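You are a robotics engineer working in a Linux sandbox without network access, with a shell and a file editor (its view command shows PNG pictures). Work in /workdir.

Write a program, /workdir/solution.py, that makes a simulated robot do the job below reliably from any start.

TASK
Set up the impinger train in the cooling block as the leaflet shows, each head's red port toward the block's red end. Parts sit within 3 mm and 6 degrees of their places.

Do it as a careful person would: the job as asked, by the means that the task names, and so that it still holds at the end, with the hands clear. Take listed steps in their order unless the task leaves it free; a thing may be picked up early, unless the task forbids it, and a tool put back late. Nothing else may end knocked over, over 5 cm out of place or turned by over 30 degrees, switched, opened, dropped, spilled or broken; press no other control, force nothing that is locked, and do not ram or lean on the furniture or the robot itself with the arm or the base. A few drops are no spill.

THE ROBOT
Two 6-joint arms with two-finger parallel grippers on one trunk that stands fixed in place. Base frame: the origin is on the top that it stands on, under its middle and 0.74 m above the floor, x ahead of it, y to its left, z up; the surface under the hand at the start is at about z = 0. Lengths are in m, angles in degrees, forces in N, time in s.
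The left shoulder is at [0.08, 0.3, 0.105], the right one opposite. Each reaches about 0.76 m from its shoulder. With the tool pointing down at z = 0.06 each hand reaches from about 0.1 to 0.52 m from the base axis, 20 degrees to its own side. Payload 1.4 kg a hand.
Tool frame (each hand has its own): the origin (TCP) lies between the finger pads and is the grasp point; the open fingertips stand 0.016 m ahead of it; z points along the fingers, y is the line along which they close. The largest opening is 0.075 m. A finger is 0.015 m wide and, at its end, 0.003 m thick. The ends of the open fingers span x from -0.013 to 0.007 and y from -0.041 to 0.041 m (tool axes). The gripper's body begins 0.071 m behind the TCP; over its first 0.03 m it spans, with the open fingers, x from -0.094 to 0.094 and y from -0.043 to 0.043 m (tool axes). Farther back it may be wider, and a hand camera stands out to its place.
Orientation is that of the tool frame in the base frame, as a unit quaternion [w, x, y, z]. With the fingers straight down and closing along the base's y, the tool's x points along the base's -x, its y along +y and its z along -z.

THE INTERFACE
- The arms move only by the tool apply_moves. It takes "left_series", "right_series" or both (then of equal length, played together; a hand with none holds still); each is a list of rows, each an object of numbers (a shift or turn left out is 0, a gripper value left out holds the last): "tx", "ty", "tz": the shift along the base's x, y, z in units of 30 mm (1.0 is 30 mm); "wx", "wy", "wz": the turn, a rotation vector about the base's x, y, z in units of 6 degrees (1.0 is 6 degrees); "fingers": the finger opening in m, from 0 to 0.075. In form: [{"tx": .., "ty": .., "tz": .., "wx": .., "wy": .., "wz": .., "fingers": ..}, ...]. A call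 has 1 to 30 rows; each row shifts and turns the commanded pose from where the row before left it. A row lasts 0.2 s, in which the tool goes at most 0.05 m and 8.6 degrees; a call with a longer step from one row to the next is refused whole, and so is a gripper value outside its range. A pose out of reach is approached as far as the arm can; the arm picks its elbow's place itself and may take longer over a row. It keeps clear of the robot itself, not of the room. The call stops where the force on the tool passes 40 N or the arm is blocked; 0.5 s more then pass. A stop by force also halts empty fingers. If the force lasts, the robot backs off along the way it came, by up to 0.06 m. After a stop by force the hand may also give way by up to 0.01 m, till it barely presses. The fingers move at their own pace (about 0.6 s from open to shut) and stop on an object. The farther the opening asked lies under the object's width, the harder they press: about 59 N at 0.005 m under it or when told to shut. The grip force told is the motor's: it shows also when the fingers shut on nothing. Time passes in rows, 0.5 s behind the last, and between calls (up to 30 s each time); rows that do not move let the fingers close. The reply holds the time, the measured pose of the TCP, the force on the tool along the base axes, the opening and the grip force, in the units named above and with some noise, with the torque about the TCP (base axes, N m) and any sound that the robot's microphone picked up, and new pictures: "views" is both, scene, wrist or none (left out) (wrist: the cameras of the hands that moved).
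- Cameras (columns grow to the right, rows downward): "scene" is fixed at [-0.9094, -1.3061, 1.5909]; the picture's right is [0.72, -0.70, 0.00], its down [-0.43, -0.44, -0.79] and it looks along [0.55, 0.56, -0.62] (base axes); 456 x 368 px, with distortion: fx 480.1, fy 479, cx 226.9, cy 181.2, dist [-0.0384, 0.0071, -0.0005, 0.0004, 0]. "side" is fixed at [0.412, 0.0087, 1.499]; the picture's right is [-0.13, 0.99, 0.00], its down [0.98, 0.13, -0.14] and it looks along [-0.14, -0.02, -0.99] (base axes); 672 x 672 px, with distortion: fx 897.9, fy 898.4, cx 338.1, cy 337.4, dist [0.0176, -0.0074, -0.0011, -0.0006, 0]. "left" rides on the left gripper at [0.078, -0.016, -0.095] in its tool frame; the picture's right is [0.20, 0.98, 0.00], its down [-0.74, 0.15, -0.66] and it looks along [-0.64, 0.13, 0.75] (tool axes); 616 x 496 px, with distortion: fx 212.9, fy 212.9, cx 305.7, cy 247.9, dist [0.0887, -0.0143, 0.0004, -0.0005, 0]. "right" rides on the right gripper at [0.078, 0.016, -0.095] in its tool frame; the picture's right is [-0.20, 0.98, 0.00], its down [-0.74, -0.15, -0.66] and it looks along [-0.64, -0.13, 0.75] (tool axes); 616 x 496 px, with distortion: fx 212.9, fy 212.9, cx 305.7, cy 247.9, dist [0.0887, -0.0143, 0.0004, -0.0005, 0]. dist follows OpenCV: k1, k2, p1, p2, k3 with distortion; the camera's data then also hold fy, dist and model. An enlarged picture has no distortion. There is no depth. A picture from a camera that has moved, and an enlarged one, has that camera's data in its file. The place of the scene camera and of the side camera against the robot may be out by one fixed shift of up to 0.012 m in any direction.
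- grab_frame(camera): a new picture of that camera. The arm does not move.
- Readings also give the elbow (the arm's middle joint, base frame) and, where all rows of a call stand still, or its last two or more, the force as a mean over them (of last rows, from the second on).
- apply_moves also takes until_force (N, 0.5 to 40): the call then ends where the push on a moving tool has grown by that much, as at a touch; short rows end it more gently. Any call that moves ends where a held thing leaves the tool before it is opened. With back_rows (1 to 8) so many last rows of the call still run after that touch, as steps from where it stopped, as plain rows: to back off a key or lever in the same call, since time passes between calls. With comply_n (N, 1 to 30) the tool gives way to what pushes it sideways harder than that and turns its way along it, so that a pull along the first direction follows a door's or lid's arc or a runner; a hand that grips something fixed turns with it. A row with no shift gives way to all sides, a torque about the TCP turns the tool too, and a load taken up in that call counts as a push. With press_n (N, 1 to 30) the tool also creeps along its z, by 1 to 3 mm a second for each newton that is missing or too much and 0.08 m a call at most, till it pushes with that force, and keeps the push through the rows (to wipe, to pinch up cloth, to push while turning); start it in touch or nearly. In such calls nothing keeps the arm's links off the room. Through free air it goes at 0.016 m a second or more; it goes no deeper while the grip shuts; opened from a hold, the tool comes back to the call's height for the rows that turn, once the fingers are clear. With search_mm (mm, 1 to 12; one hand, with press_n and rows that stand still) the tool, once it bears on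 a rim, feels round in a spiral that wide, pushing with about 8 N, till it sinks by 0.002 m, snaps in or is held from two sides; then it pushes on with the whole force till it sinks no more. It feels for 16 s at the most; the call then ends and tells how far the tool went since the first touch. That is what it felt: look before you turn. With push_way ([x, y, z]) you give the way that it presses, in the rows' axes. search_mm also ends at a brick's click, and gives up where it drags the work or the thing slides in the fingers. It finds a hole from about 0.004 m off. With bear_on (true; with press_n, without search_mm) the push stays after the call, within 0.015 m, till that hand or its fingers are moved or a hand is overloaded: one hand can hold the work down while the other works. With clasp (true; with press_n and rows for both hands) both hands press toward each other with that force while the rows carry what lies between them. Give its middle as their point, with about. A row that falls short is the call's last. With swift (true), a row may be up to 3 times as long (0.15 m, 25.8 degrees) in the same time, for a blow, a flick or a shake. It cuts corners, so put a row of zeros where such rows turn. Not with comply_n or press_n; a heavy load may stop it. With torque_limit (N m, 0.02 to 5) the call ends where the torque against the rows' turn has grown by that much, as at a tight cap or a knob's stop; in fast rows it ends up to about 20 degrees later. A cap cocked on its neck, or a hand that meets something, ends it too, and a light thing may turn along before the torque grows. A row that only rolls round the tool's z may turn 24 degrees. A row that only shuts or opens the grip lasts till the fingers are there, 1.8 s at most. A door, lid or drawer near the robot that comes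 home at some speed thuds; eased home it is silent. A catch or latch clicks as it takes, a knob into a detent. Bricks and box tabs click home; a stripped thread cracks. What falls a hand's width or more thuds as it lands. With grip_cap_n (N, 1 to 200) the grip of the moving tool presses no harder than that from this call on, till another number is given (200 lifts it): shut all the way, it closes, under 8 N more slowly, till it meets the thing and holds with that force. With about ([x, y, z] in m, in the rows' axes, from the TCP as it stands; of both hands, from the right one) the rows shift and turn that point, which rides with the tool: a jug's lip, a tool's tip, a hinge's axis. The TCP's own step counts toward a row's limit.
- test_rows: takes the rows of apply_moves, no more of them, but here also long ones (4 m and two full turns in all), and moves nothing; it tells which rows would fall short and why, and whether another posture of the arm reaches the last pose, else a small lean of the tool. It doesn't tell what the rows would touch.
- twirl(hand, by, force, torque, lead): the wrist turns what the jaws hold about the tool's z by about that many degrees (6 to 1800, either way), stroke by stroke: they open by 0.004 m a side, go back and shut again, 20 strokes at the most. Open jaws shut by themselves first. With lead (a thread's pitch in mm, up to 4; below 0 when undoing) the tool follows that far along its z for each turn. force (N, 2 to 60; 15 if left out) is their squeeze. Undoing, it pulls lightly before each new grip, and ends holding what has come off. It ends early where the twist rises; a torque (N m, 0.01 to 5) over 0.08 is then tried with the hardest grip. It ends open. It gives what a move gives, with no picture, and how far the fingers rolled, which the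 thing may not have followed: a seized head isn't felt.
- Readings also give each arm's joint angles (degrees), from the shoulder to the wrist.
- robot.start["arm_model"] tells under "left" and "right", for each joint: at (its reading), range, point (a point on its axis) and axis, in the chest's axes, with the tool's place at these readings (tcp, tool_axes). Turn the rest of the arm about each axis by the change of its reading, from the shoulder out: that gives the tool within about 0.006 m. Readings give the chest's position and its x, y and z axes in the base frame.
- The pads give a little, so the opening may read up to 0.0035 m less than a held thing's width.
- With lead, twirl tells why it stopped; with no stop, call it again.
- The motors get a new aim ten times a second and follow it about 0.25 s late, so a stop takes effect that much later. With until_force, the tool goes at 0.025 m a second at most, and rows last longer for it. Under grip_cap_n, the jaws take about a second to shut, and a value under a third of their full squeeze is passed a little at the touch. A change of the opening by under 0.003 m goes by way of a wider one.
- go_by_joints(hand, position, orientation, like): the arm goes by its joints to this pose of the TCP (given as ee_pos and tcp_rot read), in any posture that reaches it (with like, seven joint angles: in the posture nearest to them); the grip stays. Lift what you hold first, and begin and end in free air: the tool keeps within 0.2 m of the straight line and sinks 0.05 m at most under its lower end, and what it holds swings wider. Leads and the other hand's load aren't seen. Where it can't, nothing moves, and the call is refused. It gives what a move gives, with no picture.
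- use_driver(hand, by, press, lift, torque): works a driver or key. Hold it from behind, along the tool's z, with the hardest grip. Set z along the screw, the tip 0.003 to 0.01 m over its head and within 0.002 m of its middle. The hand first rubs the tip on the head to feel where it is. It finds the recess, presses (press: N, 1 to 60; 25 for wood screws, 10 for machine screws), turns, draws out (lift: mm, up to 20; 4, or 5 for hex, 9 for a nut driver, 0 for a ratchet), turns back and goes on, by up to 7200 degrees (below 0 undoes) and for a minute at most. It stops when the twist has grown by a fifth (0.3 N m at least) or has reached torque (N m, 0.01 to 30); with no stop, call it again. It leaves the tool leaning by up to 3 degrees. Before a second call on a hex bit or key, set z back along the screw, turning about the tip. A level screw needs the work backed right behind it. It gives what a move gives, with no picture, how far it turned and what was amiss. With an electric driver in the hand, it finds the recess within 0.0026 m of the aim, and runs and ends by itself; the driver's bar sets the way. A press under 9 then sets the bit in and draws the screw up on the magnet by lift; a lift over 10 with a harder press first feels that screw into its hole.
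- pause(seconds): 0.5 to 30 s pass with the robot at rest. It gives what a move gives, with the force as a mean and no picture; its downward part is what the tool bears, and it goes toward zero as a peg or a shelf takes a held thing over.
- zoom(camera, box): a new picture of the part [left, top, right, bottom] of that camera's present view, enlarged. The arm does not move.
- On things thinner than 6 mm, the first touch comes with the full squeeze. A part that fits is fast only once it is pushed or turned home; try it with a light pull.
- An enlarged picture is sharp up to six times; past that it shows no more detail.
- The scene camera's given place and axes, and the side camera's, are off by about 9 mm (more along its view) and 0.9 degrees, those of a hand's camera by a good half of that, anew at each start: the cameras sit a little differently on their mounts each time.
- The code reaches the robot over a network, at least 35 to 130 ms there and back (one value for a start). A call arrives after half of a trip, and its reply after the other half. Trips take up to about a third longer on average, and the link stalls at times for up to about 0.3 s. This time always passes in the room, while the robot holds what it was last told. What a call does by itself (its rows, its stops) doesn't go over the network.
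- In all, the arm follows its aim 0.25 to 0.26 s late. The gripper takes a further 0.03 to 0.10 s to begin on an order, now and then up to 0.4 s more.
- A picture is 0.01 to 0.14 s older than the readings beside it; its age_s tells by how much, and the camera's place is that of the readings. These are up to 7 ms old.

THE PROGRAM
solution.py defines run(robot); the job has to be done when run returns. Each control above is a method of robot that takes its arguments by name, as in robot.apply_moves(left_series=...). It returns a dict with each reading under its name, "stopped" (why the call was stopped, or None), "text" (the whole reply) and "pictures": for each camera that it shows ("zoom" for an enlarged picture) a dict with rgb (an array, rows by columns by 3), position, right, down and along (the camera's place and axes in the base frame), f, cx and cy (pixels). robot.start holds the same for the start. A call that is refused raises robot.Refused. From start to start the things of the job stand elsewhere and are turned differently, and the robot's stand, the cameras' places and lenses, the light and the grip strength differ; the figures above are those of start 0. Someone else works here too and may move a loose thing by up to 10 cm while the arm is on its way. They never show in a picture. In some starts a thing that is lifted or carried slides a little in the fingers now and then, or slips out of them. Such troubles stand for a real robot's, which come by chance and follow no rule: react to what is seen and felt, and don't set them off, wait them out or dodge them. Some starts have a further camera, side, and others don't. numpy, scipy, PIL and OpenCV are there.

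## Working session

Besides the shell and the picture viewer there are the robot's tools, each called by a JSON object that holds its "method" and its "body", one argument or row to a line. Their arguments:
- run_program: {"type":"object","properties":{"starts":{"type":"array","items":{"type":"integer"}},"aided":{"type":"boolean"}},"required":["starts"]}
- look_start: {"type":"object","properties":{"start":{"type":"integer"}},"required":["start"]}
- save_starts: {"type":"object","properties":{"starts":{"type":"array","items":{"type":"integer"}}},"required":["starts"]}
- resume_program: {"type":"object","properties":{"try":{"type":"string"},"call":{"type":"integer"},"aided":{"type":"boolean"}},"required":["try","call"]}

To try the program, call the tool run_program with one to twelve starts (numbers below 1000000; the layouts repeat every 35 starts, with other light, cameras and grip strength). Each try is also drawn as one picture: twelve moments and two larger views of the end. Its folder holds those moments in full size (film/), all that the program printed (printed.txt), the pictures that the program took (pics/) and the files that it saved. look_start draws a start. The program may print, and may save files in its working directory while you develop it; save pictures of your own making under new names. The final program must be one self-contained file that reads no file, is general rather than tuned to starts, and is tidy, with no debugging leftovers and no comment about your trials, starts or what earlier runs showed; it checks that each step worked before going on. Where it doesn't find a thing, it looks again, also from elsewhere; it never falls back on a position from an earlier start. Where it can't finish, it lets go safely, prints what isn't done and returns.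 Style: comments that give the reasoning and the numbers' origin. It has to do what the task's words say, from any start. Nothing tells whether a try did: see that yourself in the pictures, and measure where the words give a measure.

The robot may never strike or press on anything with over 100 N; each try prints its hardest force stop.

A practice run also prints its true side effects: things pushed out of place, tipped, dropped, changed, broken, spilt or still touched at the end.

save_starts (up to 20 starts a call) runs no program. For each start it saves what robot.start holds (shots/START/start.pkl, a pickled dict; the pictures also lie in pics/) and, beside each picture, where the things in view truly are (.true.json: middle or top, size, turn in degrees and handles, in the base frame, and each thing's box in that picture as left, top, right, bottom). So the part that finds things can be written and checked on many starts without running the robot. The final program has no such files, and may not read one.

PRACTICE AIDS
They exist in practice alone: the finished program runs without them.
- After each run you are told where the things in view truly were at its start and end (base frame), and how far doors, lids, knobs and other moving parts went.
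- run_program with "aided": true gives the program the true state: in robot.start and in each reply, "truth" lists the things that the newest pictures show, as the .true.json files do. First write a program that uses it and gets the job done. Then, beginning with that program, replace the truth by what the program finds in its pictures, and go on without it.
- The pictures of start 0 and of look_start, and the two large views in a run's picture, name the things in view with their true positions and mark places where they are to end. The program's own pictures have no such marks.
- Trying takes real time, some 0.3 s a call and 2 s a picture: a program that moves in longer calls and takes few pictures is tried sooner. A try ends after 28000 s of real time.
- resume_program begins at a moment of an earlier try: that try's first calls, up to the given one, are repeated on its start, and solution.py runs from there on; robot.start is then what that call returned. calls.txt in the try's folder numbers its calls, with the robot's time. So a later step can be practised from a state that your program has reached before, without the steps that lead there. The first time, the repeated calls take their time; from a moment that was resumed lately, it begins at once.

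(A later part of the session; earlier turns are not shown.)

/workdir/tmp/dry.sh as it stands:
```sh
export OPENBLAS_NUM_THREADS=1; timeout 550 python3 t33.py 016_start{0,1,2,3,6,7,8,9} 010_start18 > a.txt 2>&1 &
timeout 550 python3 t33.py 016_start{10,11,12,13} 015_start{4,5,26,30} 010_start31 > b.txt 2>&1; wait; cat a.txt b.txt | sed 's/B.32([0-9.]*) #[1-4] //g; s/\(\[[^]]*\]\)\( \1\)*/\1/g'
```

```bash
cd /workdir && wc -l src/* && cat build.sh mk.sh dry.sh 2>/dev/null; cat tmp/t33.py; cat exp/e6.py; ls runs | tail -30
```

```text
   179 src/10_geom.py
   240 src/20_shape.py
   214 src/30_things.py
    64 src/35_body.py
   211 src/40_fit.py
   170 src/45_search.py
   175 src/50_arm.py
   134 src/55_room.py
   420 src/60_bench.py
   278 src/70_plan.py
   417 src/80_job.py
  2502 total
# usage: build.sh exp/eN.py
(echo "import os; os.environ['OPENBLAS_NUM_THREADS']='1'"; cat src/*.py exp/dev.py $1) > solution.py; sh mk.sh; python3 -c "import solution"
cat src/*.py exp/dev.py > tmp/lib.py
# offline dry run of the executive with perfect execution
from pl import *
class Dry(Job):
    def mv(s,arm,tool,opening,tag):
        q=arm.chain.solve(tool)[0]; t0=time.time(); r=s.bench.room(arm).route(q,opening,s.bench.rng)
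        if r is None: s.log.append('NOROUTE(%s)'%tag); raise Trouble('no route')
        s.put(arm,tool,opening)
    def put(s,arm,tool,opening): arm.reading=arm.told.tool(arm.chain.solve(tool)[0]-arm.slip); arm.opening=opening; arm.realign(pose())
    def take(s,body,h):
        s.planner.spoilt.append(h.tool); s.mv(h.arm,h.arm.chain.backed(h.tool),h.opening,'take'); s.planner.spoilt.pop()
        a=h.arm; c=s.bench.room(a,s.bench.others(body)).for_arm(a.chain.solve(h.tool[None])[0],h.opening)[0][0]
        s.log.append('%s%s%d(%.1f%s)'%({'b':'U' if body.kind is BRIDGE else 'B','y':'B','o':'B','h':'H','n':'Z' if body.kind is NOZZLE else 'N'}[body.kind.name[0]],a.side[0],round(h.width/MM),h.cost,' c%.0f'%(c/MM) if c<.005 else ''))
        a.load,a.grip,a.width=body,inverse(body.pose)@h.tool,h.width; s.put(a,shifted(h.tool,h.way_out[-1]),h.width)
    def end(s,h,tag):
        a=h.arm; s.planner.spoilt.append(h.tool); s.mv(a,shifted(h.tool,h.way_out[-1]),a.opening,tag); s.planner.spoilt.pop()
        p=a.load; a.load=None; p.pose=h.place; s.put(a,a.chain.backed(h.tool),h.opening); return p
    def put_down(s,h): s.end(h,'down'); s.log.append('v')
    def insert(s,h,step): s.train.append(s.end(h,'ins')); s.log.append('#%d%s'%(len(s.train)-1,'(%.1f)'%h.cost if h.cost>2 else ''))
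    def turn(s,head,h):
        s.twists[head]+=1; s.planner.spoilt.append(h.tool); s.mv(h.arm,h.arm.chain.backed(h.tool),h.opening,'turn'); s.planner.spoilt.pop()
        s.put(h.arm,h.arm.chain.backed(h.place@inverse(head.pose)@h.tool),h.opening); head.pose=h.place; s.log.append('T')
    def check(s,*a): return True
def dry(run):
    s=int(run.split('start')[1]); r=R(); r.start=pickle.load(open(f'../shots/{s%35}/start.pkl','rb')); DEV['dir']='/workdir/tmp'
    j=Dry(r); b=j.bench; j.log=[]
    b.things=unpack(records(f'../runs/{run}/states.pkl')[0]['things'] if os.path.exists(f'../runs/{run}/states.pkl') else pickle.load(open(f'../runs/{run}/things.pkl','rb'))[0])
    b.block=next(t for t in b.things if t.kind is BLOCK)
    for t in b.things:
        if t.kind is RACK and t.middle[0]<.1: t.pose=shifted(b.block.pose,[-.13,0,0])
        if t.kind in BOTTLES and t.pose[2,3]>.03: t.pose[2,3]=0
    b.search=b.travel=lambda *a:0; j.planner=Planner(b); j.train=j.planner.train; b.survey(1); j.unfound=len(b.missing())
    for a in b.arms: j.put(a,a.chain.tool(a.parked),.075)
    t0=time.time(); n=0
    for _ in range(90):
        try: j.go_on()
        except Trouble as t:
            j.log.append('['+str(t)[:30]+']'); n+=1
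            if n>3: break
        if j.finished or time.time()-t0>200: break
    print(run,'OK' if j.finished else 'FAIL','%.0fs'%(time.time()-t0),' '.join(j.log),flush=True); return j
if __name__=='__main__':
    for run in sys.argv[1:]: dry(run)
def run(robot):
    robot=Spy(robot,LIMIT)
    job=Job(robot)
    try: job.work()
    except OutOfTime: print('out of time')
    except Trouble as t: print('gave up',t)
    except Exception:
        import traceback; NOTE('CRASH',traceback.format_exc()); print(traceback.format_exc()[-400:])
    finally:
        NOTE('END',len(job.train)-1); print('set up',len(job.train)-1); bench=job.bench
        pickle.dump((pack(bench.things),[(a.slip,a.chain.foot-a.told.foot,a.mount) for a in bench.arms]),open('things.pkl','wb'))
LIMIT=2600
017_start18
017_start5
017_start8
017_start9
018_start0
018_start1
019_start19
019_start20
019_start21
019_start22
019_start23
019_start24
019_start25
019_start27
019_start28
019_start29
019_start32
019_start33
020_start19
020_start20
020_start21
020_start22
020_start23
020_start24
020_start25
020_start27
020_start28
020_start29
020_start32
020_start33
```

```bash
cd /workdir && cat src/80_job*
```

```text
# ---------------------------------------------------------------------------
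# The job
# ---------------------------------------------------------------------------

ASKEW = 4 * DEG  # two thirds of what the task allows, which leaves room for the error of measuring


def sits(part, seat):
    """Whether a part is home and upright. The holes leave only a head free to face any way."""
    return norm(part.pose[:3, 3] - seat[:3, 3]) < 2 * MM and angle_between(part.pose[:3, 2], seat[:3, 2]) < ASKEW


class Job:
    def __init__(self, robot):
        self.bench = Bench(robot)
        self.planner, self.train, self.within_reach = None, [], set()
        self.unfound, self.twists, self.trying, self.finished = 0, collections.Counter(), None, False

    # -- Measuring at the hand -----------------------------------------------

    def look_again(self, arm, body, hold):
        """Measure a part that is about to be taken, and whatever the fingers will come close to."""
        bench, camera = self.bench, self.bench.camera_of(arm)
        hand = arm.balls(arm.chain.solve(hold.tool)[0], hold.opening)[Room.ARM:]
        for thing in bench.others(body, *self.train):
            if thing.kind not in (MAST, FOOT_PLATE, LEAFLET) and clearance(hand, [thing]).min() < 8 * MM:
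                view = camera.look(around(thing.corners, 10 * MM))
                merit, seen = bench.best_fit([thing.at(thing.pose)], [view], bench.others(thing), 6 * MM) if view else (0, None)
                NOTE("  neighbour", thing.kind.name, merit, seen and gap(thing.pose, seen.pose) / U6, seen and SHOW(view, [seen], "nb", bench.others(thing)))
                if merit > SURE:
                    thing.pose = seen.pose
        view = camera.look(around(body.corners, 20 * MM))
        views = [view] + bench.views_of([body], 1, 15 * MM, skip=[camera])
        merit, seen = bench.make_out(body.kind, views, body.middle, bench.others(body), body) if view else (0, None)
        NOTE("  again", merit, seen and gap(body.pose, nearest_alike(seen, body.pose)) / U6, seen and [SHOW(v, [seen], "again %.2f" % merit, bench.others(body)) for v in views])
        if merit < 0.8 * SURE:
            if not bench.inspect(body):
                bench.things.remove(body)
            raise Surprise(f"the {body.kind.name} was not where it had been")
        body.pose = nearest_alike(seen, body.pose)

    def refit(self, arm, part, views, likely=()):
        """Fit a part that is in the fingers, where it may have slid or swung about the line of the grip, or in its hole."""
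        bench, best, held = self.bench, (0, None), arm.load is part
        frame = arm.tool @ pose(position=EZ * 8 * MM) if held else pose(position=part.middle)
        free = np.array([5, 1.5, 5, 1.5, 10, 1.5] if held else [2, 2, 4, 3, 3, 6])
        axes = np.kron(np.eye(2), frame[:3, :3])
        rounds = [bench.rng.normal(size=(10 if spread else 1, 6)) * free * np.repeat([0.7 * MM, 1.3 * DEG], 3) * spread
                  for spread in (0, 0.6, 1.5, 3)]
        rounds.append(np.outer(np.linspace(-90, 90, 16) * DEG, np.eye(6)[4]))
        for slips in rounds:
            places = [frame @ nudged(pose(), slip) @ inverse(frame) @ part.pose for slip in slips] + list(likely)
            for place in places:
                merit, seen = bench.best_fit([part.at(place)], views, bench.others(part), 5 * MM,
                                             axes @ doubt(free[:3], free[3:]) @ axes.T, tracked=True)
                # The farther it is said to have gone, the better the picture has to bear that out.
                merit -= 0.15 * ramp(norm(seen.middle - part.middle), 5 * MM, 20 * MM) if seen else 0
                best = (merit, seen) if merit > best[0] + 0.04 else best
            if best[0] > SURE + 0.1 * (len(slips) == 1):
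                break
        NOTE("  refit", len(slips), best[0], best[1] and gap(inverse(frame) @ part.pose, inverse(frame) @ nearest_alike(best[1], part.pose)) / U6, best[1] and len(views) == 1 and SHOW(views[0], [best[1]], "load %.2f" % best[0], bench.others(part)))
        if best[0] > 0.55:
            part.pose = nearest_alike(best[1], part.pose)
            if held:
                arm.grip = inverse(part.pose) @ arm.tool
        return best[0] > 0.55

    def find_load(self, arm, hold=None):
        """See how the part lies in the fingers now, and whether a Hold that was planned for it still suits."""
        view = self.bench.camera_of(arm).look(around(arm.load.corners, 15 * MM))
        if view:
            self.refit(arm, arm.load, [view])
        if hold and differ(hold.tool, hold.place @ arm.grip, 7 * MM, 10 * DEG):
            raise Surprise(f"the {arm.load.kind.name} has slid in the fingers")

    def locate(self, view, members):
        """Correct where a picture was taken from, by the members of the train in it. Returns whether it shows them."""
        start, best = view.pose, (0, view.pose)
        for shift in [np.zeros(3), *around(np.zeros(3), 6 * MM)]:
            view.pose = shifted(start, shift)
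            found, _ = fit(members, [view], {view: doubt(3, 0.3)}, self.bench.things, 7 * MM)
            share = np.concatenate([[0], *(edges.agreement() / edges.body.kind.crisp for edges in found)]).mean()
            best = (share, view.pose) if share > best[0] + 0.05 else best
            if best[0] > SURE:
                break
        view.pose, view.share = best[1], best[0]
        return best[0] > 0.45

    def find_facing(self, head, views):
        """Fit how a seated head is turned: a push on its ports or on a corner may have turned it."""
        tie, others = doubt(0.3, [0.1, 0.1, 8]), self.bench.others(head)
        merit, seen = self.bench.best_fit([head.at(head.pose)], views, others, 4 * MM, tie, tracked=True)
        options = [head.at(head.pose @ pose(turn)) for turn in (ROUND if merit < SURE else TWOFOLD)[1:]]
        other_merit, other = self.bench.best_fit(options, views, others, 4 * MM, tie, tracked=True)
        merit, seen = (other_merit, other) if other_merit > merit + 0.15 else (merit, seen)
        if merit > 0.5:
            head.pose = seen.pose

    def measure(self, arm, part, step):
        """Measure a part against what it goes into, and the arm against both."""
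        bench, camera, hosts = self.bench, self.bench.camera_of(arm), step.hosts(self.train)
        points = np.r_[around(part.corners, 6 * MM), around(step.openings(self.train), 0.5 * part.shape.radius + 25 * MM)]
        members = [member for member in self.train if member is not part and member.distance(points).min() < 25 * MM]
        own = camera.look(points)
        arm_in_view = own and inverse(own.pose) @ arm.chain.base
        if not (own and self.locate(own, members)):
            NOTE("  unlocated", own and own.share, own and SHOW(own, [part, *members], "measure", bench.things))
            raise Trouble(f"the place of the {part.kind.name} is not to be seen")
        views = [own] + [view for view in bench.views_of([part], 2, points=points, skip=[camera]) if self.locate(view, members)]
        arm.realign(own.pose @ arm_in_view)
        for head in hosts + [part] * (part in self.train):
            if head.kind is HEAD:
                self.find_facing(head, views)
        if not self.refit(arm, part, views, [] if arm.load else [pose(part.pose[:3, :3], step.seat(self.train)[:3, 3])]):
            NOTE("  unmeasured", [v.camera.name + SHOW(v, [part, *members], "measure", bench.things) for v in views])
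            raise Trouble(f"the {part.kind.name} could not be measured against its place")
        # A bottle has a third of a millimetre of play in its well, which its top shows fivefold.
        free = {host: doubt([0.7, 0.7, 0.1], [0.3, 0.3, 2]) for host in hosts if host is not bench.block}
        found, _ = fit([part, *members], views, free | {part: doubt(2, 3)} | {view: doubt(3, 0.3) for view in views}, bench.things, 2.5 * MM)
        place = part.pose
        arm.realign(own.pose @ arm_in_view)
        if arm.load:
            part.pose, arm.grip = place, inverse(place) @ arm.tool
        NOTE("  measure", np.array([support(found, body)[0] / body.kind.crisp for body in [part, *hosts]]), np.array([v.share for v in views]), "off", gap(step.seat(self.train), part.pose)[:3] / MM, "tilt %.1f" % (angle_between(part.pose[:3, 2], EZ) / DEG), "arm", gap(inverse(arm.chain.base) @ arm.tool, arm.tool)[:3] / MM, "yaw", np.array([self.planner.askew(h) for h in [part, *hosts] if h.kind is HEAD]) / DEG, " ".join(v.camera.name + SHOW(v, [part, *members], "measure", bench.things) for v in views))

    def check(self, part, step):
        """Whether a part sits in its place; a no has to hold from several sides. None if no side shows the part."""
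        bench, verdict = self.bench, None
        for tries, arm in enumerate(bench.nearest_arms(part.middle) * 2):
            outlook, mouths = bench.camera_of(arm).outlook(), around(step.openings(self.train) + EZ * 15 * MM, 25 * MM)
            in_sight = outlook.holds(outlook.project(mouths)) & ~outlook.blocked(mouths)
            with contextlib.suppress(Trouble):
                if tries or not in_sight.all() or norm(outlook.eye - part.middle) > 0.35:
                    bench.take_vantage(arm, mouths, 0.18, 0.3, [part, *step.hosts(self.train)])
                self.measure(arm, part, step)
                verdict = bool(sits(part, step.seat(self.train)))
                if verdict:
                    break
        return verdict

    def true_up(self):
        """The holes fix the train better than a picture does: keep only the heads' facing from what was measured."""
        for step, part in zip(STEPS, self.train[1:]):
            part.pose = step.seat(self.train) @ pose(axis_rot(2, self.planner.askew(part) * (part.kind is HEAD)))

    # -- Taking and leaving --------------------------------------------------

    def approach(self, body, hold, tools):
        """Go to the last of some tool poses that a hand is to work through, with the other arm clear of them all.

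        Returns the Hold with as wide an opening as the neighbours allow: friction lets the hand stray by up to 4 mm.
        """
        arm, room, self.trying = hold.arm, self.bench.room(hold.arm, self.bench.others(body)), hold.tool
        q = arm.chain.solve(np.array(tools))[0]
        things, bench = np.min(room.for_arm(q, hold.opening), axis=1) - 0.5 * MM
        for play in np.array([6.5, 8, 10, 12]) * MM:
            opening = min(hold.width + 2 * play, WIDE_OPEN)
            if (np.min(room.for_arm(q, opening), axis=1) > [min(things, play), min(bench, 4 * MM)]).all():
                hold = hold._replace(opening=max(opening, hold.opening))
        self.bench.make_way(arm, q, hold.opening)
        self.bench.travel(arm, q[-1], None if arm.load else hold.opening)
        return hold

    def close_on(self, body, hold, tool):
        arm = hold.arm
        try:
            arm.settle(arm.chain.backed(tool, 0.75 * BACK_OFF), 1.5 * MM)
            arm.settle(arm.chain.backed(tool, 4 * MM), 8 * MM, tries=1)
            for shallower in (0, 3 * MM):
                arm.settle(arm.chain.backed(tool, shallower), 1 * MM, tries=2)
                arm.set_jaws(0)
                NOTE("  width", arm.opening / MM, gap(tool, arm.tool) / U6)
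                if shallower or arm.opening < hold.width + 2.5 * MM:
                    break
                arm.set_jaws(hold.opening)  # the tips have caught a wider part of it
            if not -4.5 * MM < arm.opening - hold.width < 2.5 * MM:  # the pads give by up to 3.5 mm
                raise Trouble(f"the fingers did not close on the {body.kind.name} as they should")
        except Trouble:
            self.let_go(arm, hold.opening)
            raise

    def let_go(self, arm, opening):
        arm.load = None
        arm.set_jaws(opening)
        arm.slide(arm.chain.backed(arm.tool))

    def take(self, body, hold):
        arm, grip = hold.arm, inverse(body.pose) @ hold.tool
        NOTE("TAKE", body.kind.name, body.middle / MM, arm.side, "cost %.2f w %.0f" % (hold.cost, hold.width / MM), np.round(arm.chain.solve(hold.tool)[0] / DEG), hold.way_out[-1] / MM)
        hold = self.approach(body, hold, [*shifted(hold.tool, hold.way_out), *arm.chain.way_back(hold.tool)])
        self.look_again(arm, body, hold)
        tool = body.pose @ grip
        room = self.bench.room(arm, self.bench.others(body)).for_arm(arm.chain.solve(arm.chain.way_back(tool))[0], hold.opening)[0]
        if differ(hold.tool, tool, 15 * MM, 15 * DEG) or room[:2].min() < 0:
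            raise Surprise(f"the {body.kind.name} lies otherwise than it seemed")
        self.close_on(body, hold, tool)
        arm.load, arm.grip, arm.width = body, inverse(body.pose) @ arm.tool, hold.width
        arm.slide(*shifted(arm.tool, hold.way_out))
        self.find_load(arm)

    def put_down(self, hold):
        arm, part = hold.arm, hold.arm.load
        NOTE("DOWN", part.kind.name, hold.place[:3, 3] / MM, "cost %.2f" % hold.cost, np.round(arm.chain.solve(hold.tool)[0] / DEG))
        hold = self.approach(part, hold, [*arm.chain.way_back(hold.tool), *shifted(hold.tool, hold.way_out)])
        self.find_load(arm, hold)
        arm.settle(shifted(hold.place @ arm.grip, 6 * MM * EZ), 1.5 * MM)
        arm.slide(hold.place @ arm.grip, pace=3 * MM)
        self.let_go(arm, hold.opening)
        if not self.bench.inspect(part):
            self.bench.things.remove(part)

    def insert(self, hold, step):
        arm, part = hold.arm, hold.arm.load
        facing = inverse(step.seat(self.train)) @ hold.place
        NOTE("INSERT", len(self.train), part.kind.name, "cost %.2f" % hold.cost, "facing %.0f" % (rotvec(facing[:3, :3])[2] / DEG), np.round(arm.chain.solve(hold.tool)[0] / DEG))

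        def over_seat(height):
            return step.seat(self.train) @ facing @ pose(position=EZ * height)

        def aim():
            """How far the ends that go into the mouths are to the side of them, and how much the part leans."""
            ends = apply(inverse(over_seat(step.enters)), step.openings(self.train))
            off = (apply(part.pose, ends) - step.openings(self.train)) @ self.train[0].pose[:3, :2]
            return norm(off).max(), angle_between(part.pose[:3, 2], self.train[0].pose[:3, 2])

        hold = self.approach(part, hold, [*arm.chain.way_back(hold.tool), *shifted(hold.tool, hold.way_out)])
        self.find_load(arm, hold)
        # A head's thin tip has 11 mm of play in the bottle, so it may go in unseen.
        if sees_mouth(arm, arm.tool, step.openings(self.train)[0]):
            self.measure(arm, part, step)
        try:
            arm.settle(over_seat(step.clears + 9 * MM) @ arm.grip, 2.5 * MM)
            for attempt in range(4):
                arm.settle(over_seat(step.enters + 5 * MM) @ arm.grip, 1.2 * MM)
                if attempt % 2 == 0:
                    ends = around(step.openings(self.train) + EZ * 8 * MM, 8 * MM)
                    self.bench.take_vantage(self.bench.other_arm(arm), np.r_[ends, [part.middle]], 0.18, 0.35, [part, *step.hosts(self.train)], helping=True)
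                for _ in range(3):
                    self.measure(arm, part, step)
                    NOTE("  aim", aim()[0] / MM, aim()[1] / DEG)
                    close = aim()[0] < 2 * MM and aim()[1] < 2 * DEG
                    arm.settle(over_seat(step.enters + 3 * MM) @ arm.grip, 1 * MM, tries=2)
                    if close:
                        break
                entered = over_seat(step.enters - 7 * MM) @ arm.grip
                arm.wriggle(entered, (1.5 + 0.5 * attempt) * MM, 0.5 * MM)
                NOTE("  in", gap(entered, arm.tool) / U6, DEV["last"][arm.side + "_contact_force"])
                if gap(entered, arm.tool)[2] < 3 * MM:
                    break
            else:
                raise Trouble(f"the {part.kind.name} caught on the rim")
            arm.wriggle(over_seat(-4 * MM) @ arm.grip, 1 * MM, 1.5 * MM)
        except Trouble:
            arm.slide(shifted(arm.tool, EZ * gap(part.pose, over_seat(step.clears + HOVER))[2]))
            raise
        NOTE("  home", gap(over_seat(0) @ arm.grip, arm.tool) / U6, DEV["last"][arm.side + "_contact_force"], DEV["last"]["text"][-150:].replace("\n", "|") if "sound" in DEV["last"]["text"] else "")
        self.let_go(arm, hold.opening)
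        self.measure(arm, part, step)
        if not sits(part, step.seat(self.train)):
            raise Trouble(f"the {part.kind.name} does not sit properly")
        self.train.append(part)

    def turn(self, head, hold):
        """Turn a head where it sits."""
        arm, step, grip = hold.arm, STEPS[self.train.index(head) - 1], inverse(head.pose) @ hold.tool
        NOTE("TURN", self.train.index(head), arm.side, "from %.0f by %.0f cost %.2f w %.0f" % (self.planner.askew(head) / DEG, hold.way_out / DEG, hold.cost, hold.width / MM), np.round(arm.chain.solve(hold.tool)[0] / DEG))
        self.twists[head] += 1
        arc = hold.place @ pose(axis_rot(2, np.linspace(0, -hold.way_out, 13))) @ grip
        hold = self.approach(head, hold, [*arm.chain.way_back(arc[0]), *arc, *arm.chain.way_back(hold.tool)])
        self.measure(arm, head, step)
        if differ(hold.tool, head.pose @ grip, 10 * MM, 10 * DEG):
            raise Surprise("the head faces otherwise than it seemed")
        self.close_on(head, hold, head.pose @ grip)
        try:
            # The fingers have turned the head to suit themselves.
            angle = hold.way_out + gap(arm.tool @ inverse(grip), hold.place @ pose(axis_rot(2, -hold.way_out)))[5]
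            pivot = pose(position=head.pose[:3, 3])
            arc = pivot @ pose(axis_rot(2, np.linspace(0, angle, 2 + int(abs(angle) / (3 * DEG))))) @ inverse(pivot) @ arm.tool
            arm.slide(*arc[1:])
            arm.settle(arc[-1], 1 * MM, tries=2)
        finally:
            head.pose = arm.tool @ inverse(grip)
            self.true_up()
            self.let_go(arm, hold.opening)
        self.measure(arm, head, step)

    # -- What to do next -----------------------------------------------------

    def deliver(self, arm):
        """Put a held part into its place if it is due and can get there, or else on the bench."""
        planner, part, step = self.planner, arm.load, STEPS[len(self.train) - 1]
        if abs(arm.opening - arm.width) > 2 * MM:
            arm.set_jaws(0)
        if arm.opening < 1.5 * MM:
            NOTE("LOST", part.kind.name, part.middle / MM)
            arm.load = None
            arm.set_jaws(20 * MM)
            seat = step.seat(self.train)
            if part.kind is step.kind and norm(gap(part.pose, seat)[:2]) < 10 * MM:
                part.pose = pose(part.pose[:3, :3], seat[:3, 3])  # it may have dropped into its place
            else:
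                self.bench.things.remove(part)
            return
        there = placed(shifted(step.seat(self.train), straight_up(step.clears)[0]), part.shape.balls)
        due = (part.kind is step.kind and clearance(there, set(planner.loose()) - {part}).min() > 0
               and all(abs(planner.askew(host)) < 3 * ASKEW for host in step.hosts(self.train) if host.kind is HEAD))
        straight = due and cheapest(np.zeros(1), planner.where_it_goes(arm, part, step, held=True))
        if straight and straight.cost < 3:
            return self.insert(straight, step)
        aside = planner.by_way_of_bench(part, step if part.kind is step.kind else planner.last_step_of(part))
        if straight and not (aside and aside.cost + 1 < straight.cost):
            return self.insert(straight, step)
        if not aside:
            raise Trouble(f"there is no place to put the {part.kind.name} down")
        self.put_down(aside)

    def move_aside(self, bodies):
        for body in bodies:
            hold = self.planner.by_way_of_bench(body, self.planner.last_step_of(body))
            if hold:
                self.take(body, hold)
                return True
        return False

    def neighbours(self, parts):
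        near = {body: min(body.distance(part.corners).min() for part in parts) for body in self.planner.loose() if body not in parts}
        return [body for body in sorted(near, key=near.get) if near[body] < 0.1]

    def square_heads(self):
        for head in self.train:
            if head.kind is HEAD and abs(self.planner.askew(head)) > ASKEW and self.twists[head] < 10:
                hold = self.planner.twist(head)
                if hold:
                    self.turn(head, hold)
                    return True
        return False

    def clear_the_way(self):
        """Take one of the parts that lie on the block, or that the growing train would wall in."""
        planner = self.planner
        urgent = [body for body in planner.loose() if not planner.socket_of(body) and (
            planner.lies_over_block(body) or body not in self.within_reach and planner.will_be_walled_in(body))]
        self.within_reach = set(planner.loose()) - set(urgent)
        return self.move_aside(urgent)

    def fetch_next(self):
        bench, planner, step = self.bench, self.planner, STEPS[len(self.train) - 1]
        parts = [body for body in planner.loose() if body.kind is step.kind]
        if not parts or len(bench.missing()) > self.unfound:
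            bench.survey(2)
            self.unfound = len(bench.missing())
            if not any(body.kind is step.kind for body in planner.loose()):
                raise Trouble(f"no {step.kind.name} is to be found")
            return
        placed_already = [body for body in parts if planner.socket_of(body) is step]
        for part in placed_already:
            verdict = self.check(part, step)
            if verdict is not False:
                return self.train.append(part) if verdict else bench.things.remove(part)
        if self.move_aside(planner.riders(step)) or self.clear_the_way():
            return
        plan = planner.fetch(placed_already or parts, step)
        if plan:
            self.take(*plan)
        elif not self.move_aside(self.neighbours(parts)):
            raise Trouble(f"there is no way to take a {step.kind.name}")

    def check_train(self):
        """Look at the train again; the job goes on from the first part that is amiss. Returns whether none is."""
        for k, (step, part) in enumerate(zip(STEPS, self.train[1:]), 1):
            covered = any(part in later.hosts(self.train) for later in STEPS[:len(self.train) - 1])
            verdict = None if covered and part.kind in BOTTLES else self.check(part, step)
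            if verdict is False or verdict is None and not covered:  # what carries other parts is judged by them
                del self.train[k:]
                if verdict is None:
                    self.bench.things.remove(part)
                return False
            self.true_up()
        return True

    def go_on(self):
        self.true_up()
        for arm in self.bench.arms:
            if arm.load:
                return self.deliver(arm)
        if self.square_heads():
            return
        if len(self.train) <= len(STEPS):
            return self.fetch_next()
        self.finished = self.check_train() and not self.square_heads()

    def work(self):
        self.bench.calibrate()
        self.planner = Planner(self.bench)
        self.train = self.planner.train
        self.carry_on()

    def carry_on(self):
        troubles = collections.Counter()
        for _ in range(200):
            if self.finished:
                break
            try:
                self.trying = None
                self.go_on()
            except Trouble as trouble:
                NOTE("TROUBLE", trouble)
                if self.trying is not None:
                    self.planner.spoilt.append((self.trying, trouble.blame))
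                troubles[len(self.train)] += 3 if self.trying is None else 1
                if troubles[len(self.train)] > 14:
                    raise
            SAVE(self)
        for arm in self.bench.arms:
            self.bench.travel(arm, arm.parked)
```

```bash
cd /workdir && cat src/70_plan* ; cat tmp/pl.py; cat tmp/dry.sh; ls runs | grep -v "^00" | tr '\n' ' '
```

```text
# ---------------------------------------------------------------------------
# Choosing grips
# ---------------------------------------------------------------------------

PLAY, LEAST_PLAY = 5 * MM, 3 * MM  # between a part and each finger, before taking it and after leaving it
HOVER = 14 * MM  # over a mouth, before the part has been measured against it
Hold = collections.namedtuple("Hold", "cost arm place tool width opening way_out")


def straight_up(height):
    return np.linspace(EZ * min(height, 36 * MM) / 3, EZ * height, 4)[None]


def ways_out(room, body):
    """The freest few paths (four shifts each) on which a loose part can be lifted away."""
    if room.for_load(body.kind, body.pose) < -7 * MM:  # it sticks in a hole
        return straight_up(70 * MM)
    around_it = turns(30)[:, None, :, 0] * np.array([[0], [30], [60], [90]]) + EZ * np.array([[12], [18], [30], [60]])
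    ways = np.r_[straight_up(60 * MM), around_it * MM]
    now, room = room.for_load(body.kind, body.pose), room.for_load(body.kind, shifted(body.pose, ways))
    worth = np.minimum(room, 12 * MM).sum(1) + 8 * MM * (np.arange(len(ways)) == 0)
    worth -= (room.min(1) < min(now - 1.5 * MM, 0)) | (room[:, -1] < 3 * MM)
    return ways[np.argsort(-worth)[:np.clip((worth > worth.max() - 4 * MM).sum(), 1, 3)]]


def sees_mouth(arm, tools, mouth):
    """Whether a mouth is within the picture of the hand's camera, which ends 46 degrees above its middle."""
    local = inverse(tools @ arm.mount) @ np.r_[mouth, 1]
    return -local[..., 1] < 0.9 * local[..., 2]


class Holds:
    """The costs of all grips of one arm on a part, for each of the poses that count as one place.

    They start as lower bounds; the costly check for obstacles is made only for those in the running.
    """

    def __init__(self, room, places, place_costs, grips, widths, play, ways, spoilt):
        self.room, self.places, self.widths, self.play, self.ways = room, places, widths, play, ways
        self.tools = places[:, None] @ grips
        sight = unit((self.tools @ room.arm.mount)[..., :3, 3] - self.tools[..., :3, 3])
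        self.base = place_costs[:, None] + 0.8 * ramp(sight[..., 2], 0.45, -0.3)  # the camera should look down on the work
        for tool, blame in spoilt:
            self.base += blame * np.exp(-norm(self.tools[..., :3, 3] - tool[:3, 3]) / 0.02
                                        - np.sum((self.tools - tool)[..., :3, :3] ** 2, (-1, -2)) / 0.3)
        self.cost = self.base + self.strain(room.arm.chain.solve(self.tools)[1])
        self.way = np.full(self.cost.shape, -1)  # which way out is best, once checked

    def add(self, cost):
        self.base, self.cost = self.base + cost, self.cost + cost

    @staticmethod
    def strain(reach):
        return np.where(reach > 3 * DEG, ramp(reach, 18 * DEG, 3 * DEG) ** 2, np.inf)

    @classmethod
    def hindrance(cls, room, tools, openings):
        """A cost for having the hand at these poses, which grows toward the joints' ends and near obstacles."""
        q, reach = room.arm.chain.solve(tools)
        cost = cls.strain(reach)
        can = np.isfinite(cost)
        if can.any():
            things, bench = room.for_arm(q[can], np.broadcast_to(openings, can.shape)[can])
            cost[can] += np.where((things > 1 * MM) & (bench > 0.5 * MM),
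                                  2 * ramp(things, 9 * MM, 1 * MM) ** 2 + ramp(bench, 5 * MM, 0.5 * MM) ** 2, np.inf)
        return cost

    def check(self, grips):
        """Check the best few unchecked entries of these grips: at the part, backing off from it, and lifting it."""
        rows = np.argsort(self.cost[:, grips], axis=0, kind="stable")[:3]
        rows, columns = rows.ravel(), np.tile(grips, len(rows))
        new = (self.way[rows, columns] < 0) & np.isfinite(self.cost[rows, columns])
        at = rows[new], columns[new]
        tools, widths = self.tools[at], self.widths[at[1]]
        cost, way = self.hindrance(self.room, tools, widths + 2 * self.play), np.zeros(len(tools), int)
        for share in (1, 0.45):
            on = np.isfinite(cost)
            back = self.room.arm.chain.backed(tools[on], share * BACK_OFF)
            cost[on] = np.maximum(cost[on], self.hindrance(self.room, back, widths[on] + 2 * self.play))
        on = np.isfinite(cost)
        out = self.hindrance(self.room, shifted(tools[on, None, None], self.ways), widths[on, None, None]).max(2)
        cost[on], way[on] = np.maximum(cost[on], out.min(1)), out.argmin(1)
        self.cost[at], self.way[at] = self.base[at] + cost, way

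    def hold(self, grip, cost):
        """The best entry of a grip, or None while that is unchecked."""
        row = self.cost[:, grip].argmin()
        if self.way[row, grip] < 0:
            return None
        return Hold(cost, self.room.arm, self.places[row], self.tools[row, grip], self.widths[grip],
                    self.widths[grip] + 2 * self.play, self.ways[self.way[row, grip]])


def least_costs(grip_costs, *places):
    return grip_costs + sum(holds.cost.min(0) for holds in places)


def cheapest(grip_costs, *places):
    """The Hold at the first of some places whose grip serves best at all of them, or None."""
    for _ in range(400):
        total = least_costs(grip_costs, *places)
        grips = np.argsort(total)[:min(10, np.isfinite(total).sum())]
        if not len(grips):
            break
        unchecked = [holds for holds in places if not holds.hold(grips[0], 0)]
        if not unchecked:
            return places[0].hold(grips[0], total[grips[0]])
        unchecked[0].check(grips)
    return None


def best_of(holds):
    return min(filter(None, holds), key=lambda hold: hold.cost, default=None)


class Planner:
    """Finds grips that serve both where a part lies and where it is to go."""

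    def __init__(self, bench):
        self.bench, self.train = bench, [bench.block]
        self.spoilt, self.meant_for = [], {}  # tool poses that have failed; the spot that a part was taken for

    def loose(self):
        return [thing for thing in self.bench.things if thing.kind in PARTS and thing not in self.train]

    def foreseen(self, step):
        """The train as it will be when that step is due."""
        train = list(self.train)
        for earlier in STEPS[len(train) - 1:STEPS.index(step)]:
            train.append(Body(earlier.kind, earlier.seat(train)))
        return train

    def last_step_of(self, body):
        return [step for step in STEPS if step.kind is body.kind][-1]

    def socket_of(self, body):
        """The step in whose mouth the body stands, well or badly, or None."""
        train = self.foreseen(STEPS[-1])
        for step in STEPS:
            if step.kind is body.kind and body.pose[2, 2] > 0.9:
                off = body.pose[:3, 3] - step.seat(train)[:3, 3]
                if norm(off[:2]) < 10 * MM and -8 * MM < off[2] < step.clears:
                    return step
        return None

    def riders(self, step):
        """The loose parts that stand in the part of this step."""
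        return [body for body in self.loose() if (socket := self.socket_of(body))
                and STEPS.index(step) + 1 in [k for k, _ in socket.mouths]]

    def holds(self, room, body, places, ways, costs=0.0, held=False, play=LEAST_PLAY):
        arm = room.arm
        grips, widths = (arm.grip[None], np.array([arm.width])) if held else (body.kind.grips, body.kind.widths)
        return Holds(room, places, costs + np.zeros(len(places)), grips, widths, play, ways, self.spoilt)

    def where_it_lies(self, arm, body, things=None):
        room, step = self.bench.room(arm, self.bench.others(body) if things is None else things), self.socket_of(body)
        ways = straight_up(step.clears + HOVER) if step else ways_out(room, body)
        return self.holds(room, body, body.pose @ body.kind.alike, ways, play=PLAY)

    def where_it_goes(self, arm, body, step, held=False):
        train = self.foreseen(step)
        room = self.bench.room(arm, self.bench.others(body, *self.train) + train)
        seat, variants, costs = step.seat(train), body.kind.alike, 0.0
        if body.kind is HEAD:
            # A head may go in facing the wrong way and be turned afterwards.
            variants, wrong = pose(ROUND), np.abs(wrap(np.arange(len(ROUND)) * 15 * DEG))
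            costs = np.where(wrong < 1 * DEG, 0, 0.4 + 0.5 * wrong)
        holds = self.holds(room, body, seat @ variants, straight_up(step.clears + HOVER), costs, held)
        holds.add(0.8 * ~sees_mouth(arm, shifted(holds.tools, holds.ways[0, -1]), step.openings(train)[0]))
        return holds

    def direct(self, body, step):
        """The Hold with which to take a loose part straight to its seat, or None."""
        return best_of(cheapest(body.kind.grip_costs, self.where_it_lies(arm, body), self.where_it_goes(arm, body, step))
                       for arm in self.bench.arms)

    def askew(self, head):
        """The angle by which a seated head's red port misses the block's red end."""
        return gap(self.train[0].pose, head.pose)[5]

    def twist(self, head):
        """The Hold with which to turn a seated head all or part of the way, or None. Its way out is the angle."""
        wrong, square = self.askew(head), np.isin(np.round(HEAD.widths / MM), (21, 42))
        angles = np.r_[2 * np.pi * np.sign(wrong), wrong * np.array([0, 0.2, 0.35, 0.5, 0.65, 0.8])] - wrong
        left = np.abs(wrap(wrong + angles))
        places = head.pose @ pose(axis_rot(2, angles[:, None] * np.linspace(0, 1, 9)))
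        tools, widths, holds = places[:, :, None] @ HEAD.grips[square], HEAD.widths[square], []
        for arm, play in itertools.product(self.bench.arms, (2 * PLAY, PLAY, LEAST_PLAY)):
            room = self.bench.room(arm, self.bench.others(head))
            cost = np.where((arm.chain.solve(tools)[1] > 3 * DEG).all(1), 0, np.inf)
            for poses, more in ((tools[:, ::8], 2 * play), (arm.chain.backed(tools[:, ::8]), 2 * play), (tools, 0)):
                turn, grip = np.nonzero(np.isfinite(cost))
                hindrance = Holds.hindrance(room, poses[turn, :, grip], widths[grip, None] + more)
                cost[turn, grip] = np.maximum(cost[turn, grip], hindrance.max(1))
            cost += (self.holds(room, head, head.pose[None], None).base[0] + HEAD.grip_costs)[square] + 0.5 * (play < PLAY)
            cost += (np.where(left < 0.1 * DEG, 0, 0.8 + 0.5 * left) + 0.1 * np.abs(angles))[:, None]
            turn, grip = np.unravel_index(cost.argmin(), cost.shape)
            if np.isfinite(cost.min()):
                holds.append(Hold(cost.min(), arm, places[turn, -1], tools[turn, 0, grip], widths[grip],
                                  widths[grip] + 2 * play, angles[turn]))
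        return best_of(holds)

    def free_spots(self, body, room=None):
        """Random steady poses on the open bench between the robot and the block; for a held part, those it can reach."""
        rng, kind = self.bench.rng, body.kind
        x, y, _ = self.train[0].middle
        steady = kind.steady
        if abs(body.pose[2, 2]) < 0.5:  # what was found lying may be left as it lay
            steady = np.r_[steady, kind.on_bench([turns(30) @ body.pose[:3, :3]])]
        places = steady[rng.integers(len(steady), size=3000 if room else 600)]
        middles = rng.uniform([0.12, y - 0.4, 0], [x + 0.06, y + 0.4, 0], (len(places), 3))
        places = shifted(places, middles - (places[:, :3, :3] @ kind.shape.middle) * [1, 1, 0])
        if room:
            places = np.r_[self.meant_for.get(body, places[:0]), places]
            places = places[room.arm.chain.solve(places[:, None] @ kind.alike @ room.arm.grip)[1].max(1) > 3 * DEG][:600]
        feet = [Bulk(arm.balls(arm.q, 0.0)[:Room.FOOT] + [0, 0, 0, 0.08]) for arm in self.bench.arms]
        free = clearance(placed(places, kind.shape.balls), self.bench.others(room and body) + feet).min(1, initial=FAR) >= FAR
        return places[free][:90]

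    def by_way_of_bench(self, body, step):
        """The Hold with which to take a part that has to be put down again, or, if held, to put it down; or None."""
        holder = next((arm for arm in self.bench.arms if arm.load is body), None)
        costs, up = body.kind.grip_costs, straight_up(50 * MM)
        rooms = [self.bench.room(arm, self.bench.others(body, *self.train) + self.foreseen(step)) for arm in self.bench.arms]
        ends = [self.where_it_goes(room.arm, body, step) for room in rooms]
        starts = [] if holder else [self.where_it_lies(room.arm, body) for room in rooms]
        if not holder and not best_of(cheapest(costs, start) for start in starts):
            return None
        options = []
        for spot in self.free_spots(body, next((room for room in rooms if room.arm is holder), None)):
            places = spot @ body.kind.alike
            between = [self.holds(room, body, places, up, play=PLAY) for room in rooms]
            first = [(costs, *pair) for pair in zip(starts, between)]
            first += [(np.zeros(1), self.holds(room, body, places, up, held=True)) for room in rooms if room.arm is holder]
            options.append((first, [(costs, *pair) for pair in zip(between, ends)], spot))

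        def bound(option):
            # Where no spot leads on to the seat, any other spot is a fresh chance.
            first, second = (min(least_costs(*leg).min() for leg in legs) for legs in option[:2])
            return first + min(second, 12)

        best, good_enough = None, np.inf
        for _ in range(min(len(options), 40)):
            first, second, spot = options.pop(int(np.argmin([bound(option) for option in options])))
            if bound((first, second)) >= good_enough:
                break
            hold = best_of(cheapest(*leg) for leg in first)
            if hold:
                onward = best_of(cheapest(*leg) for leg in second)
                hold = hold._replace(cost=hold.cost + (onward.cost if onward else 12))
                if not best or hold.cost < best.cost:
                    best, self.meant_for[body] = hold, spot[None]
                good_enough = min(good_enough, best.cost) - 0.15
        return best

    def fetch(self, parts, step):
        """The part to take next for a step and the Hold on it, or None. A detour by the bench counts as 1."""
        found = [(hold.cost, body, hold) for body in parts if (hold := self.direct(body, step))]
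        if min([cost for cost, _, _ in found], default=np.inf) > 3:
            found += [(hold.cost + 1, body, hold) for body in parts if (hold := self.by_way_of_bench(body, step))]
        return min(found, key=lambda entry: entry[0])[1:] if found else None

    def will_be_walled_in(self, body):
        """Whether the train will stand in the way of taking this part when its turn comes."""
        fixed = self.bench.others(*self.loose(), *self.train)

        def cost(train):
            hold = best_of(cheapest(body.kind.grip_costs, self.where_it_lies(arm, body, fixed + train)) for arm in self.bench.arms)
            return hold.cost if hold else np.inf

        return self.train[0].distance(body.corners).min() < 0.15 and cost(self.foreseen(self.last_step_of(body))) > cost(self.train) + 1.2

    def lies_over_block(self, body):
        over = np.abs(apply(inverse(self.train[0].pose), placed(body.pose, body.shape.balls)[:, :3]))
        return ((over[:, 0] < 0.135) & (over[:, 1] < 0.025)).any()
from lib import *
class R: pass
def planner(run):
    s=int(run.split('start')[1]); r=R(); r.start=pickle.load(open(f'../shots/{s%35}/start.pkl','rb'))
    b=Bench(r); b.things=unpack(pickle.load(open(f'../runs/{run}/things.pkl','rb'))[0]); b.block=next(t for t in b.things if t.kind is BLOCK)
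    b.search=lambda:0; b.survey(); return Planner(b)
def full(H):
    ik=np.isfinite(H.cost).sum()
    for _ in range(9):
        H2=H.cost.copy(); done=H.way>=0; H.cost[done]=np.inf; H.check(np.arange(H.cost.shape[1])); H.cost[done]=H2[done]
    return ik
def gname(kind,g):
    G=kind.grips[g]; return '%d:%d'%(round(kind.widths[g]/MM),round(angle_between(G[:3,2],-EZ)/DEG))
def report(H,kind,tag):
    ik=full(H); c=H.cost.min(0); d={}
    for g in np.flatnonzero(np.isfinite(c)): d[gname(kind,g)]=min(d.get(gname(kind,g),99),c[g])
    print(tag,H.room.arm.side,'ik',ik,'ok',np.isfinite(H.cost).sum(),' '.join('%s=%.1f'%kv for kv in sorted(d.items())))
def why(room,tool,opening):
    q,reach=room.arm.chain.solve(tool); balls=room.arm.balls(q,opening)[4:]
    o=[(getattr(getattr(t,'kind',0),'name','arm'),round(clearance(balls,[t]).min()/MM,1),int(clearance(balls,[t]).argmin())+4) for t in room.obstacles]
    return np.round(q/DEG),round(reach/DEG),[x for x in o if x[1]<10],round((balls[:,2]-balls[:,3]).min()/MM,1)
def job_at(run,call=None):
    s=int(run.split('start')[1]); r=R(); r.start=pickle.load(open(f'../shots/{s if s<40 else s%35}/start.pkl','rb'))
    job=Job(r); S=records(f'/workdir/runs/{run}/states.pkl'); st=[x for x in S if call is None or x['call']<=call][-1] if call!=0 else S[0]; restore(job,st); DEV['dir']='/workdir/tmp'; return job
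export OPENBLAS_NUM_THREADS=1; timeout 550 python3 t33.py 016_start{0,1,2,3,6,7,8,9} 010_start18 > a.txt 2>&1 &
timeout 550 python3 t33.py 016_start{10,11,12,13} 015_start{4,5,26,30} 010_start31 > b.txt 2>&1; wait; cat a.txt b.txt | sed 's/B.32([0-9.]*) #[1-4] //g; s/\(\[[^]]*\]\)\( \1\)*/\1/g'
010_start18 010_start2 010_start31 010_start9 011_start0 011_start4 012_start0 012_start4 013_start4 014_start4 015_start26 015_start30 015_start4 015_start5 016_start0 016_start1 016_start10 016_start11 016_start12 016_start13 016_start2 016_start3 016_start6 016_start7 016_start8 016_start9 017_start1 017_start12 017_start14 017_start15 017_start16 017_start17 017_start18 017_start5 017_start8 017_start9 018_start0 018_start1 019_start19 019_start20 019_start21 019_start22 019_start23 019_start24 019_start25 019_start27 019_start28 019_start29 019_start32 019_start33 020_start19 020_start20 020_start21 020_start22 020_start23 020_start24 020_start25 020_start27 020_start28 020_start29 020_start32 020_start33 
```

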